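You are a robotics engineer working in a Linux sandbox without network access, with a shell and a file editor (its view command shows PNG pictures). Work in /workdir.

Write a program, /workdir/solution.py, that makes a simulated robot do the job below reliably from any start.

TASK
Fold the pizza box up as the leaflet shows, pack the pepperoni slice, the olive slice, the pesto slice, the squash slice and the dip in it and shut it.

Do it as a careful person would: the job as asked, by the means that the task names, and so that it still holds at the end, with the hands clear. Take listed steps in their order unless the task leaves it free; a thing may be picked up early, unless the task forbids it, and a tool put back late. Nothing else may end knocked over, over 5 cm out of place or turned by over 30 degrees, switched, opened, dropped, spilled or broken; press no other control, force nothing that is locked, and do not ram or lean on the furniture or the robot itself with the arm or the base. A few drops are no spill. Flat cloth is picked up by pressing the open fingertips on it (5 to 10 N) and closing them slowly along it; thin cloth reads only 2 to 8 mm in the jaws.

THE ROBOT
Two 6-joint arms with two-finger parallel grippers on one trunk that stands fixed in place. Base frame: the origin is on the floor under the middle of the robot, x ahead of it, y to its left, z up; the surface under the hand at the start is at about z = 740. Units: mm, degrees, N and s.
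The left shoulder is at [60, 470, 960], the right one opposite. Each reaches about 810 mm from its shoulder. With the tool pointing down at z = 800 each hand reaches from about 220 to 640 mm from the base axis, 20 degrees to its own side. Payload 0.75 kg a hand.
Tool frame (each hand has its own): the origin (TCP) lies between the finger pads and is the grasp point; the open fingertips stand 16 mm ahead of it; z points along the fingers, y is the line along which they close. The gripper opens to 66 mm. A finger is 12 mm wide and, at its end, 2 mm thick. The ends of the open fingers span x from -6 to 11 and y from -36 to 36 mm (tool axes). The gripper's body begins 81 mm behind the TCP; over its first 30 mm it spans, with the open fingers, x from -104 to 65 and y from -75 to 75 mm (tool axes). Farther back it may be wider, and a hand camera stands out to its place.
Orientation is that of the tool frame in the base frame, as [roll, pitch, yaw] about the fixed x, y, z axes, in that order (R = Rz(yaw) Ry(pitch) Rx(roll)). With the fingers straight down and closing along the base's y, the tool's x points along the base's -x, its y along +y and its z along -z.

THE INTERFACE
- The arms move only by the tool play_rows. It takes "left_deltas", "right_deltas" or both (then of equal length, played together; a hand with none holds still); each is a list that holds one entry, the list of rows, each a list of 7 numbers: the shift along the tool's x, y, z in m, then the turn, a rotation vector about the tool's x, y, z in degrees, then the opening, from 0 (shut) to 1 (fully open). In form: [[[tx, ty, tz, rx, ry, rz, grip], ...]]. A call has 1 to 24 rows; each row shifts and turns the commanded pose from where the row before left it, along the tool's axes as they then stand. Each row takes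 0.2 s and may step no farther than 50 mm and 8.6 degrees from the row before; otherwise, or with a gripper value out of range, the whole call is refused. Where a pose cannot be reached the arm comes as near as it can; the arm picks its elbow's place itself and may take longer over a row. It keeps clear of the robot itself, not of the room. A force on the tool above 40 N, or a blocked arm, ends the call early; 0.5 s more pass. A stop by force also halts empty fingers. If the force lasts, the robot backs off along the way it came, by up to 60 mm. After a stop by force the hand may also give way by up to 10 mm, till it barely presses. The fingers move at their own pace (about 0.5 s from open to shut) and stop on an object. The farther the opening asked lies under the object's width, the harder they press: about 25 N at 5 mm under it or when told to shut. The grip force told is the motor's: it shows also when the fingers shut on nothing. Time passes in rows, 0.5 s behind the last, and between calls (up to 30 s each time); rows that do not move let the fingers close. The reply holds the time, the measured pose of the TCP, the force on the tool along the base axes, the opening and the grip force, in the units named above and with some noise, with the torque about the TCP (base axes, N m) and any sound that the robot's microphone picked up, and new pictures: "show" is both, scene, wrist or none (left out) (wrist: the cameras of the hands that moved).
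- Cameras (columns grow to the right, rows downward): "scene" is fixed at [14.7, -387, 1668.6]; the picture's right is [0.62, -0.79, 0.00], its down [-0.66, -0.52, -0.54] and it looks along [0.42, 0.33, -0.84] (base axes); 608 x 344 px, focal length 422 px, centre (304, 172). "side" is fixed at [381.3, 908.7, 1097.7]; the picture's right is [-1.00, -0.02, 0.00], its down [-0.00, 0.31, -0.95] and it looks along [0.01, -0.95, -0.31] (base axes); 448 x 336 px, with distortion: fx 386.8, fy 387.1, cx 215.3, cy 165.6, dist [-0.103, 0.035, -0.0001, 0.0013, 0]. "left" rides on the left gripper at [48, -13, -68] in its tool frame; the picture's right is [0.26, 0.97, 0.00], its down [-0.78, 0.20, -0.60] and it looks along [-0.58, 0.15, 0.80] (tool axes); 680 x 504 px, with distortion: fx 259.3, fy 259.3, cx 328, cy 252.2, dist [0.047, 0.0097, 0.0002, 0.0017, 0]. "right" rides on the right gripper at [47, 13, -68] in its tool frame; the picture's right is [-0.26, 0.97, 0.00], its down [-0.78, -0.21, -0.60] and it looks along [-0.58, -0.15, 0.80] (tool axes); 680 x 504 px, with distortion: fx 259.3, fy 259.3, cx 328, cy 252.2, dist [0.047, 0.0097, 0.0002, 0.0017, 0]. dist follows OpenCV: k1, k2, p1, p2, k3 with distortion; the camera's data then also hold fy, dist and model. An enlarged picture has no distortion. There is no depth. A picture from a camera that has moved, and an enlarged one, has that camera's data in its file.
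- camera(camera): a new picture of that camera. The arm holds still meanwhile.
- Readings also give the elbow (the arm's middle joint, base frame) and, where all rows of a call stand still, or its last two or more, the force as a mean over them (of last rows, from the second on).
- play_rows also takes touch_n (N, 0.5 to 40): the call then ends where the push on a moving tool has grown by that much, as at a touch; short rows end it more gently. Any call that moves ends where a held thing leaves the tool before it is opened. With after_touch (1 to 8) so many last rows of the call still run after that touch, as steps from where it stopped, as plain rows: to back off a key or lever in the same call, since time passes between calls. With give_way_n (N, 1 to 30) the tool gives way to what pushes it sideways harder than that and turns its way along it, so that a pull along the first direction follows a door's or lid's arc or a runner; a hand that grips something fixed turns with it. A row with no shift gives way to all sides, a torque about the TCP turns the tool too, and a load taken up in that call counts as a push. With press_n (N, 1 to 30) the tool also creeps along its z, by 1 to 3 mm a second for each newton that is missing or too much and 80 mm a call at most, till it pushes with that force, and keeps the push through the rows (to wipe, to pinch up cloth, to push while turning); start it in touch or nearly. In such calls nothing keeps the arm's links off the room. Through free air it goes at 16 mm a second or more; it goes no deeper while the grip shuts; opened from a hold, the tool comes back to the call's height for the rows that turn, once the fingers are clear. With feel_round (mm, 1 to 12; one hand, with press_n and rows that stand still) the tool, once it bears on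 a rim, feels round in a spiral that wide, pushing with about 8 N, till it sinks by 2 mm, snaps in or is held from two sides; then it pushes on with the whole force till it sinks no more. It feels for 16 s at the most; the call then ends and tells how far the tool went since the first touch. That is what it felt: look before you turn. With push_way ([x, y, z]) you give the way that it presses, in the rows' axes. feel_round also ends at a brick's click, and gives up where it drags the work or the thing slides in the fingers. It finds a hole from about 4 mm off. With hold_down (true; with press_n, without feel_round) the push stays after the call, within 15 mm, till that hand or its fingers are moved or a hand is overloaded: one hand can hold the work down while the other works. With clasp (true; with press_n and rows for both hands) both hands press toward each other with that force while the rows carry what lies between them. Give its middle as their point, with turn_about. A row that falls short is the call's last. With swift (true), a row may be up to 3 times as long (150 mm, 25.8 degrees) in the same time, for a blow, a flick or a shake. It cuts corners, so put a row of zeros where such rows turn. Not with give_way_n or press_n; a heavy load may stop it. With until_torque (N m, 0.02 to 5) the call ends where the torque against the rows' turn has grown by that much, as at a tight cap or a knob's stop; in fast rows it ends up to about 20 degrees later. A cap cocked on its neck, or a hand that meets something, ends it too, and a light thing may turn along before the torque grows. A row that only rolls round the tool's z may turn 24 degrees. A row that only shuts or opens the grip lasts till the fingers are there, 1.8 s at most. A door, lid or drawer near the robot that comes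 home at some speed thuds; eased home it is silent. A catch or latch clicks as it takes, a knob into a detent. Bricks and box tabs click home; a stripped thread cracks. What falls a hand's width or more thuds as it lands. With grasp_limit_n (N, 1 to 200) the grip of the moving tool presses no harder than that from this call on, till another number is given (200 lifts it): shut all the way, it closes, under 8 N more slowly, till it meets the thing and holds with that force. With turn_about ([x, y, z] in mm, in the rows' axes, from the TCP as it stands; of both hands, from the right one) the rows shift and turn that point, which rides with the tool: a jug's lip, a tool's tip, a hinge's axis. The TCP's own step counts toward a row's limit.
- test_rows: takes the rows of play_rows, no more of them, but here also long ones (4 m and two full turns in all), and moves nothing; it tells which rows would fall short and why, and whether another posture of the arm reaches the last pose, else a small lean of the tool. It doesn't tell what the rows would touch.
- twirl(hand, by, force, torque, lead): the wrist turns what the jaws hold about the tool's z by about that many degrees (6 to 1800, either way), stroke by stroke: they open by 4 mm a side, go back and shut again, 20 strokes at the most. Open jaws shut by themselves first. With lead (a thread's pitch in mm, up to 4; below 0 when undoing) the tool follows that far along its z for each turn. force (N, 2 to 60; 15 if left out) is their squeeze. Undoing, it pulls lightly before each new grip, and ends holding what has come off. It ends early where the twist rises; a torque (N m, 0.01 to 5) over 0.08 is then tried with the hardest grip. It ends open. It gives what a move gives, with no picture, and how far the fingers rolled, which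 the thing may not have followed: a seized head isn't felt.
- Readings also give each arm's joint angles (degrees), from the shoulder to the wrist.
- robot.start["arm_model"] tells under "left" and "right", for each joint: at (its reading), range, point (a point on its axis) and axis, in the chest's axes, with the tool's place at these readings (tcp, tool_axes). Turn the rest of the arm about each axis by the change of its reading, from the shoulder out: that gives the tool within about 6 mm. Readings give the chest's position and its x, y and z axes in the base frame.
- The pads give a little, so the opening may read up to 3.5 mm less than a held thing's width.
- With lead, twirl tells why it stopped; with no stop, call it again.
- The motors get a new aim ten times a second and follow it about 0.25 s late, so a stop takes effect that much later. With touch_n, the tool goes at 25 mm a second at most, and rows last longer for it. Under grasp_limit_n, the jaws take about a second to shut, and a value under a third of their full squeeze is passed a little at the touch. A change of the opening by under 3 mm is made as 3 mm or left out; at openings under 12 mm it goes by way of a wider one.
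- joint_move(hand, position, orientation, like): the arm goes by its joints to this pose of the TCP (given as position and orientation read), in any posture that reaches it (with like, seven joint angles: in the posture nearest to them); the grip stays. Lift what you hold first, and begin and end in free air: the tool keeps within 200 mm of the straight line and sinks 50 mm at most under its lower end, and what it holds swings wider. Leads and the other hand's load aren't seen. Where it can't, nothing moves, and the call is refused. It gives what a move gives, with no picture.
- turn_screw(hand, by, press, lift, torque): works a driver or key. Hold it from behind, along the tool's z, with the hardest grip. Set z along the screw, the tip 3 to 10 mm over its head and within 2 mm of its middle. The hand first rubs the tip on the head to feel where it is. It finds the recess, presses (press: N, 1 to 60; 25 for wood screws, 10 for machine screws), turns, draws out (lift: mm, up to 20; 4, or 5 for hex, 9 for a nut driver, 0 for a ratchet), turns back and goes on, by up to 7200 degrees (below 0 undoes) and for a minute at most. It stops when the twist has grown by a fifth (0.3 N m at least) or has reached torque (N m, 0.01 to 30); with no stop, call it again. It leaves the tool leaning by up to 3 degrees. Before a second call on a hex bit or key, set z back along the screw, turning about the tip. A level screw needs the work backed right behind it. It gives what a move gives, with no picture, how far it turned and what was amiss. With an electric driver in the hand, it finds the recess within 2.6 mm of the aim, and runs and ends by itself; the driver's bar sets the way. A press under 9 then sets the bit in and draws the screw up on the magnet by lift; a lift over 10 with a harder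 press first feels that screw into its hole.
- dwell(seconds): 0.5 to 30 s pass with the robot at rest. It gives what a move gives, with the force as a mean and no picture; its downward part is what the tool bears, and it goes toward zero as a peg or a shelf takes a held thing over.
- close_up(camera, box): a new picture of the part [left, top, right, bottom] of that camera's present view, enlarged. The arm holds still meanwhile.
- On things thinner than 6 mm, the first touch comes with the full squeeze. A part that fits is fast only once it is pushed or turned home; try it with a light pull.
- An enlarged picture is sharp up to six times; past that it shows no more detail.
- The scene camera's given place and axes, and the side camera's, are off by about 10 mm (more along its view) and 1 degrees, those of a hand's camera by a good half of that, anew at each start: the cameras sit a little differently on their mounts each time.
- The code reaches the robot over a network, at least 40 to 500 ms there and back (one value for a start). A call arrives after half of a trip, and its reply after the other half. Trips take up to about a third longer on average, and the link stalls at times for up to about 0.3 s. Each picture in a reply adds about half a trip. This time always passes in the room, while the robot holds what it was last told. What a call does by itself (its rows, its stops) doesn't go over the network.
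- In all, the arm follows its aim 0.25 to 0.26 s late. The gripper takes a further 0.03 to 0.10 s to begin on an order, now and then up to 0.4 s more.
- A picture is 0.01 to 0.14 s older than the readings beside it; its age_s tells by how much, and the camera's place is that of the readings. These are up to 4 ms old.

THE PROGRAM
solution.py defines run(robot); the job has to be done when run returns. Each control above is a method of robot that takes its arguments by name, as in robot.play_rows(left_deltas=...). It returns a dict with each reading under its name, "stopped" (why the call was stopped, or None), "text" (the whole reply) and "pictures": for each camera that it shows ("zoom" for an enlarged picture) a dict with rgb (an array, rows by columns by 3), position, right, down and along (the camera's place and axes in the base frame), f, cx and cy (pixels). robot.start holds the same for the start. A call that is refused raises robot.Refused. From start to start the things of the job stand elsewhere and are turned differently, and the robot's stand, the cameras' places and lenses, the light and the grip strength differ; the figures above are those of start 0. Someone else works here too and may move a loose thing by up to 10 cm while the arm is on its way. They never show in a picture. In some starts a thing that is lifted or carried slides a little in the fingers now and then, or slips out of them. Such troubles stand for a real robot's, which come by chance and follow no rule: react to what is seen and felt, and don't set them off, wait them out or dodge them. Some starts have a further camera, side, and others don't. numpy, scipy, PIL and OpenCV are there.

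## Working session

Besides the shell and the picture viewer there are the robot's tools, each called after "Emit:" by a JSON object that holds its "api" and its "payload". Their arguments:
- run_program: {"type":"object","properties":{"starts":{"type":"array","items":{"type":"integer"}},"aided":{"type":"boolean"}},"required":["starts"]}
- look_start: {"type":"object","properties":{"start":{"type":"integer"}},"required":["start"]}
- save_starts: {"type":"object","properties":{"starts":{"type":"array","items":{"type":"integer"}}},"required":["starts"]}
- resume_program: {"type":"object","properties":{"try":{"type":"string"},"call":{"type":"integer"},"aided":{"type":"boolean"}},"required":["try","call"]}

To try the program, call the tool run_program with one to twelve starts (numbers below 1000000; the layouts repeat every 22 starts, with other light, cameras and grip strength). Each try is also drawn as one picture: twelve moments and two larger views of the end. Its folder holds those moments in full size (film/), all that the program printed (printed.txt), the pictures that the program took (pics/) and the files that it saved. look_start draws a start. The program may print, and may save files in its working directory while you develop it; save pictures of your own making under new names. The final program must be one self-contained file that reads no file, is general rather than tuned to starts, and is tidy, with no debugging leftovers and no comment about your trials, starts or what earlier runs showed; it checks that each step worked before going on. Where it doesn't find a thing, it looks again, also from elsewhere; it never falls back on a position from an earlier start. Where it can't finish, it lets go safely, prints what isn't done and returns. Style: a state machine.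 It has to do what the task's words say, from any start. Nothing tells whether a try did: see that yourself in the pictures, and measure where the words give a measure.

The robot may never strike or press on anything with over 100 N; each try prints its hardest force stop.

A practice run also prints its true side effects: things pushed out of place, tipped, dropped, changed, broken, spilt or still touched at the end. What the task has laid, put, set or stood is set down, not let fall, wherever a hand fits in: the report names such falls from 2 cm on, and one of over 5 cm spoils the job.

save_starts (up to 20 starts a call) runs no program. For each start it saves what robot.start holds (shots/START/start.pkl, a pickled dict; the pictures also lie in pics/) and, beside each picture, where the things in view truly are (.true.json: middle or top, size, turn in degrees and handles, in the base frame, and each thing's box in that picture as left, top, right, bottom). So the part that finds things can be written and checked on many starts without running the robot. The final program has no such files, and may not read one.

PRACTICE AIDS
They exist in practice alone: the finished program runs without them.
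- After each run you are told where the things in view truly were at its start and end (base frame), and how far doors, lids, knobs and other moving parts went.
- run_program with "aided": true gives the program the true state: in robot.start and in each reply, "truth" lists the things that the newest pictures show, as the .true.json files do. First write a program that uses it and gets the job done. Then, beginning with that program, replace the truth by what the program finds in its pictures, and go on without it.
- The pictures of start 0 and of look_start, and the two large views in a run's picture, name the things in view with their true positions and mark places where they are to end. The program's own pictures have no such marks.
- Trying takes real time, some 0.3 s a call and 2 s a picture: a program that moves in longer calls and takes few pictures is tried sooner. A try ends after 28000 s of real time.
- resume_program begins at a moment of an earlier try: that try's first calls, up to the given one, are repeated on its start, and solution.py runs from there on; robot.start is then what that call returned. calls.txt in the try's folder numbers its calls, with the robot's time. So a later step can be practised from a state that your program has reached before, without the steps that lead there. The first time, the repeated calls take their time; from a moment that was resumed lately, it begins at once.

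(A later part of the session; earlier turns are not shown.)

```bash
cd /workdir; sed -n 1330,1750p solution.py
```

```text
    def recover(self, creases):
        """Clear both hands away and, once the box is known, find it and these creases of it again."""
        self.rig.withdraw()
        self.park(self.left, self.right)
        if self.board:
            self.locate(creases)

    # -- steps

    def survey(self):
        rig = self.rig
        survey = Survey([self.left, self.right], search_blank(rig.picture("scene")))
        rig.jump(self.right, station(self.right, *PARKED))
        rig.jump(self.left, station(self.left, *SURVEY[0]))
        for arm in (self.left, self.right):
            for view in SURVEY:
                rig.travel({arm: station(arm, *view)})
                survey.add(arm, arm.joints, rig.look(arm))
            self.park(arm)
        good = survey.finish()
        self.place = survey.place
        rig.travel({self.left: station(self.left, *SURVEY[0])})
        self.see(self.left, {})
        return min(good.values()) >= 4 and norm(self.place.origin - survey.place.origin) < 8

    def fold_flap(self, name):
        rig, arm, flap = self.rig, self.left, FLAPS[name]

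        def stance(box, pitch):
            return Stance(box, flap.point, flap.outward, flap.facing, pitch)

        def hover(pitch):
            rig.travel({arm: stance(self.place, pitch).at(0, flap.view, 85)}, 85)

        def look(pitch, *angles):
            hover(pitch)
            return stance(self.see(arm, {name: angles}), pitch)

        self.bring_to(flap.station)
        for squeeze in SQUEEZES + (None,):
            self.bring_to(flap.station, 2)
            near = look(flap.pitch[0], self.angles.get(name, 0) + 3)
            if self.angles[name] > 7:
                break
            if squeeze is None:
                return False
            pinch_up(rig, arm, near, flap.width, 36, squeeze)
        hover(flap.pitch[1])
        self.hold(self.right, flap.hold)
        near = look(flap.pitch[1], self.angles[name])
        for depth, linger in zip(flap.depths, flap.lingers):
            if self.angles[name] < flap.least:
                reached = push_over(rig, arm, near, flap.width, flap.roll, min(self.angles[name], 13), depth, linger)
                near = look(flap.pitch[1], KEPT_SHARE * (reached - SPRING), self.angles[name])
        self.back_off(self.right)
        return self.angles[name] > flap.least - 2

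    def fold_ear(self, name):
        rig, side, end = self.rig, 1 if "far" in name else -1, 1 if "back" in name else -1
        arm, other = (self.left, self.right) if end > 0 else (self.right, self.left)

        def stance(box, height):
            u = 91.3 + height * cos(self.angles[PANELS[name].parent])
            return Stance(box, (side * u, end * 92.8), 90 - 90 * side, away(arm), 15 + 10 * (side > 0))

        def look(*angles):
            rig.travel({arm: stance(self.place, 0).at(0, -25, 95)}, 80)
            self.hold(other, (0, -end * 45))
            return self.see(arm, {name: angles, PANELS[name].parent: self.angles[PANELS[name].parent]})

        self.bring_to(WALL_STATION, 2)
        if arm.goal.load.any():
            self.back_off(arm)
        seen = look(self.angles.get(name, 0))
        if self.angles[name] < 35:
            start_ear(rig, arm, stance(seen, 8), end * side, self.angles[name])
            seen = look(55, self.angles[name])
        least, lingers = (87, (4, 4)) if end > 0 else (80, (1, 4))
        for linger in lingers:
            if 35 <= self.angles[name] < least:
                wrap_ear(rig, arm, stance(seen, 22), end * side, self.angles[name], linger)
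                seen = look(least + 2, self.angles[name])
        return self.angles[name] >= least - 2

    def front_stance(self, guesses):
        arm = self.right
        self.rig.travel({arm: Stance(self.place, (0, -95.7), -90, 0).at(0, 70, 125)}, 80)
        return Stance(self.see(arm, guesses), (0, -95.7), -90, 0)

    def raise_front_wall(self):
        rig, arm = self.rig, self.right
        self.bring_to(WALL_STATION, 2)
        self.hold(self.left, (0, 45))
        near = self.front_stance({})
        if self.angles.get("front wall", 0) > 30:
            return True
        for squeeze in SQUEEZES + (None,):
            if panel_frames(self.angles)["inner wall"]([0, -201, 0])[2] > 7:
                break
            if squeeze is None:
                return False
            pinch_up(rig, arm, Stance(near.frame, (53.4, 0), 0, 90, -18), 51.9, 40, squeeze)
            near = self.front_stance({"inner wall": 7, "wall top": 2})
        raise_front(rig, arm, near)
        self.front_stance({"front wall": (45, 0), "inner wall": 8, "wall top": 3})
        return self.angles["front wall"] > 30

    def tuck_inner_wall(self):
        if self.angles["front wall"] < 80:
            self.bring_to(WALL_STATION, 2.5)
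            self.double_front_wall()
        if self.angles["front wall"] < 80:
            return False
        self.angles.update(dict.fromkeys(LATCHED, 90))
        self.latched = True
        return True

    def double_front_wall(self):
        rig, left, right = self.rig, self.left, self.right
        self.hold(left, (0, 45))
        square_wall(rig, right, Stance(self.place, (91.3, -50), 0, -90, 25))
        rig.travel({right: Stance(self.place, (0, -95.7), -90, 0).at(0, 70, 125)}, 80)
        self.let_go(left)
        rig.travel({left: Stance(self.place, (-91.3, 40), 180, 90, 15).at(0, -25, 95)}, 80)
        side = Stance(self.see(left, {}), (-91.3, 40), 180, 90, 15)
        brace_wall(rig, left, side, 22)
        front = Stance(self.front_stance({"near side": 91}).frame, (0, 12), 0, 90)
        roll_inner_wall(rig, right, front, [self.angles[name] for name in DOUBLE_WALL])
        unbrace_wall(rig, left, side)
        self.angles.update({"front wall": 90, "wall top": 72, "inner wall": 108, "far side": 89, "near side": 91})
        self.press_tabs_home(front)
        rig.move({right: [double_wall(front, 30), raised(double_wall(front, 30), TABLE_Z + 80)]})
        self.park(right)
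        self.locate(WALL_CASES)

    def press_tabs_home(self, front):
        """Press on the squeezed wall's top and ease the squeeze, till the tabs click into their slots."""
        rig, left, right = self.rig, self.left, self.right

        def top(box, v, z, force=0.0):
            return way(box([-68, v, z]), box.axes @ hand_axes(-90, -5, 30), 4, load=-force * UP, jaw=3)

        clear = self.place([-40, 90, 100])
        rig.move({left: [way(clear, left.goal.axes), way(clear, top(self.place, 0, 0).axes)]}, swing=8, by_joints=True)
        rig.move({left: [top(self.place, -10, 100)]}, rest=1)
        rig.check(left)
        box = self.see(left, {})
        for v in (-91, -93, -88):
            rig.move({left: [top(box, v, 85), top(box, v, 63)]}, rest=1)
            rig.settle(left)
            heard = rig.move({left: [top(box, v, 54.5), top(box, v, 54.5, 27)]}, step=4, rest=2)["text"]
            for jaw, roll in ((0, -7), (10, -7), (10, 0)):
                heard += rig.move({right: [double_wall(front, jaw, roll)]}, swing=3, rest=3)["text"]
            rig.move({left: [top(box, v, 54.5), top(box, v, 70)]}, step=10)
            if "click" in heard:
                break
            rig.move({right: [double_wall(front, 0)]}, rest=6, grasp_limit_n=25)
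        rig.move({left: [top(box, -10, 100)]})

    def lid_view(self, guesses):
        self.rig.travel({self.left: way(self.place([-90, 250, 230]), self.place.axes @ hand_axes(0, -90, 15), 3)}, 0)
        return Stance(self.see(self.left, guesses), (0, 95.7), 90, 0)

    def lid_height(self):
        return panel_frames(self.angles)["lid"]([0, 329.5, 0])[2]

    def raise_back_wall(self):
        rig, left = self.rig, self.left
        if self.lid_height() > 75:
            return True
        if self.lid_height() < 8:
            self.bring_to(FLAPS["lid flap"].station, 2)
        rig.travel({left: Stance(self.place, (0, 95.7), 90, 0).at(0, 200, 95 + self.lid_height())}, 85)
        self.hold(self.right, (0, -30), 12)
        stance = Stance(self.see(left, {"lid flap": self.angles["lid flap"]}), (0, 95.7), 90, 0)
        if self.lid_height() < 8:
            lift_lid(rig, left, stance, self.angles["lid flap"])
            self.lid_view({"back wall": (12, 0)})
        if self.lid_height() >= 8:
            stand_lid_up(rig, left, stance, self.angles["back wall"])
            let_lid_down(rig, left, stance)
            self.lid_view({"back wall": (28, 38, self.angles["back wall"])})
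        self.let_go(self.right)
        return self.lid_height() > 75

    def pack(self, name):
        rig, arm, size = self.rig, self.right, FOODS[name].size
        slot = self.slots[name]

        def in_slot():
            off = (self.place @ slot).inverse @ self.foods[name]
            return norm(off.origin[:2]) < 9 and (size == TUB or abs(wrap(off.yaw, 180)) < 12)

        self.park(self.left)
        goal = self.look_into_box() @ slot
        self.hover_over(name)
        if name in self.set_down and in_slot():
            return True
        self.set_down.discard(name)
        start = self.get_close_to(name)
        rig.move({arm: [at_food(start, 18), at_food(start, GRIP_HEIGHT)]}, step=12, rest=1)
        rig.move({arm: [at_food(start, GRIP_HEIGHT, 0)]}, rest=9, grasp_limit_n=3)
        if not holds_food(arm):
            let_food_go(rig, arm, start)
            return False
        try:
            set_food_down(rig, arm, self.carry(name, start, goal))
        except Trouble:
            rig.wait(2)
            if holds_food(arm):
                rig.move({arm: [raised(way(arm.tip(), arm.goal.axes, 0), TABLE_Z + 76)]})
                set_food_down(rig, arm, start)
            else:
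                self.foods[name] = self.standing(Frame(origin=arm.tip()))
            raise
        self.set_down.add(name)
        self.foods[name] = self.place @ slot
        self.hover_over(name)
        return in_slot()

    def look_into_box(self):
        self.rig.travel({self.right: at_food(self.place @ LOOKOUT, 90)}, 90)
        return self.see(self.right, {})

    def carry(self, name, start, goal):
        """Lift a held food over its place in the box; returns that place, shifted by as much as the food has slid."""
        rig, arm = self.rig, self.right
        path = [at_food(start, 20, 0), at_food(start, TABLE_Z + 76 - start.origin[2], 0), at_food(goal, 72, 0)]
        rig.move({arm: path}, swing=8, rest=1)
        if not holds_food(arm):
            raise Trouble(f"the {name} slipped out")
        picture, held = rig.look(arm), arm.tcp @ tcp_of(at_food(Frame(), GRIP_HEIGHT)).inverse
        misfit, found = find_food(picture, FOODS[name], held, 14)
        return goal @ Frame(origin=[-held.inverse(found.origin)[0] * (misfit < HALF_HIDDEN), 0, 0])

    def make_room(self):
        """Open the shut fingers between each pair of slices, which parts them and leaves room for the dip."""
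        rig, arm = self.rig, self.right
        box = self.look_into_box() @ Frame(origin=[0, MIDDLE_V, CARD / 2])

        def inner_edge(name):
            """The v of a slice's corner next to the dip."""
            return (box.inverse @ self.foods[name])(-np.sign([*SLOTS[name], 0]) * SLICE / 2)[1]

        for side in (-1, 1):
            pair = [name for name, (u, _) in SLOTS.items() if u * side > 0]
            for attempt in range(4):
                rig.move({arm: [at_food(box @ Frame(origin=[42 * side - 5, 0, 0]), 120, 0)]}, rest=8, grasp_limit_n=4)
                picture = rig.look(arm)
                if not all(self.spot(name, picture, self.foods[name], 45) for name in pair):
                    return False
                if inner_edge(pair[0]) - inner_edge(pair[1]) > 56:
                    break
                if attempt == 3:
                    return False
                u, v, _ = np.mean([box.inverse(self.foods[name].origin) for name in pair], 0)
                gap, goal = (box @ Frame(origin=[u + 5 - side * (3 + 4 * attempt), across, 0]) for across in (v, 1))
                part_foods(rig, arm, gap, goal, 46 - side + attempt)
        edges = np.array([inner_edge(name) for name in SLOTS])
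        self.slots["dip"].origin[1] = MIDDLE_V + (edges[edges > 0].min() + edges[edges < 0].max()) / 2
        return True

    def shut_lid(self):
        rig, left = self.rig, self.left
        self.park(self.right)
        stance = self.lid_view({"back wall": self.angles["back wall"]})
        if self.lid_height() > 80:
            self.swing_lid_in(stance)
        else:
            rig.travel({left: on_lid(stance, 75, 0)}, 130)
        rig.move({left: [on_lid(stance, 87, 1.5)]}, step=6, rest=2)
        home = left.tip()[2] - left.goal.tip[2] < 11
        if home:
            rig.move({left: [on_lid(stance, 91, 1.5), on_lid(stance, 91, 8)]}, step=6, rest=15)
            home = left.tip()[2] - left.goal.tip[2] < 4
        rig.move({left: [raised(left.goal, 0), on_lid(stance, 84, 0), raised(on_lid(stance, 84, 0), TABLE_Z + 180)]}, step=12)
        rig.wait(5)
        self.park(self.right)
        self.locate(LID_CASES)
        return home and self.lid_height() < 80

    def swing_lid_in(self, stance):
        """Push the lid over from behind, while the right hand pins the box by its front wall and guides the flap in."""
        rig, left, right = self.rig, self.left, self.right
        rig.travel({right: on_front_wall(self.place, 38, 50)})
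        box = self.see(right, {})
        rig.move({right: [on_front_wall(box, 38, 8)]}, rest=1)
        rig.settle(right)
        rig.move({right: [on_front_wall(box, 38), on_front_wall(box, 38, force=12)]}, step=4)
        stand_lid_up(rig, left, stance, min(self.angles["back wall"], 30))
        rig.move({left: [on_lid(stance, lid) for lid in (14, 21, 28, 35, 42, 49, 56, 62, 66)]})
        v = -89.0
        for lid, lean in ((66, 30), (66, 22), (67, 13), (71, 13), (75, 13), (79, 13), (83, 13)):
            rig.move({left: [on_lid(stance, lid, 1.5)], right: [on_front_wall(box, lean, force=12, v=v)]}, step=6, swing=4)
            behind = box.inverse(right.tcp([-2.5, 0, 16]))[1]
            v = np.clip(v - 91 - behind, -91, -82)
        rig.move({right: [on_front_wall(box, 18), on_front_wall(box, 25, 12), on_front_wall(box, 38, 25, v=-110),
                          on_front_wall(box, 38, 60, v=-130)]})


# -------------------------------------------------------- the state machine

State = namedtuple("State", "step arguments creases")
ATTEMPTS = 5


def folding(step, *names):
    return {f"fold the {name}": State(step, (name,), {name: (0, 15, 45, 85)}) for name in names}


def packing(*names):
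    return {f"pack the {name}": State(Job.pack, (name,), {}) for name in names}


# In their order.  `creases` are those that a state may leave at any of several angles if it is cut short.
STATES = {
    "survey the blank": State(Job.survey, (), {}),
    "find the board": State(Job.find_board, (), {}),
    **folding(Job.fold_flap, "near side", "far side"),
    **folding(Job.fold_ear, "far back ear", "near back ear", "far front ear", "near front ear"),
    "raise the front wall": State(Job.raise_front_wall, (), {"front wall": (0, 0, 20, 45), "inner wall": (0, 12, 12, 12)}),
    "tuck the inner wall in": State(Job.tuck_inner_wall, (), WALL_CASES),
    **folding(Job.fold_flap, "near wing", "far wing", "lid flap"),
    "raise the back wall": State(Job.raise_back_wall, (), {"back wall": (0, 15, 30)}),
    "find the board again": State(Job.find_board, (), {}),
    **packing(*SLOTS),
    "make room for the dip": State(Job.make_room, (), {}),
    **packing("dip"),
    "shut the lid": State(Job.shut_lid, (), LID_CASES),
}


def attempt(job, name, again):
    """Run one state, after a recovery if it has failed before; returns whether its check was passed."""
    state = STATES[name]
    try:
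        if again:
            job.recover(state.creases)
        return state.step(job, *state.arguments)
    except (Trouble, job.rig.robot.Refused, np.linalg.LinAlgError) as trouble:
        print(f"{name}: {str(trouble)[:80]}")
        return False


def run(robot):
    job, to_do, failures = Job(robot), list(STATES), 0
    while to_do and failures < ATTEMPTS:
        if attempt(job, to_do[0], failures > 0):
            to_do, failures = to_do[1:], 0
        else:
            failures += 1
    if to_do:
        with suppress(Trouble, robot.Refused):
            job.rig.withdraw()
            job.park(job.left, job.right)
        print("Not done:", "; ".join(to_do))
    else:
        print("The box is folded, packed and shut.")
```

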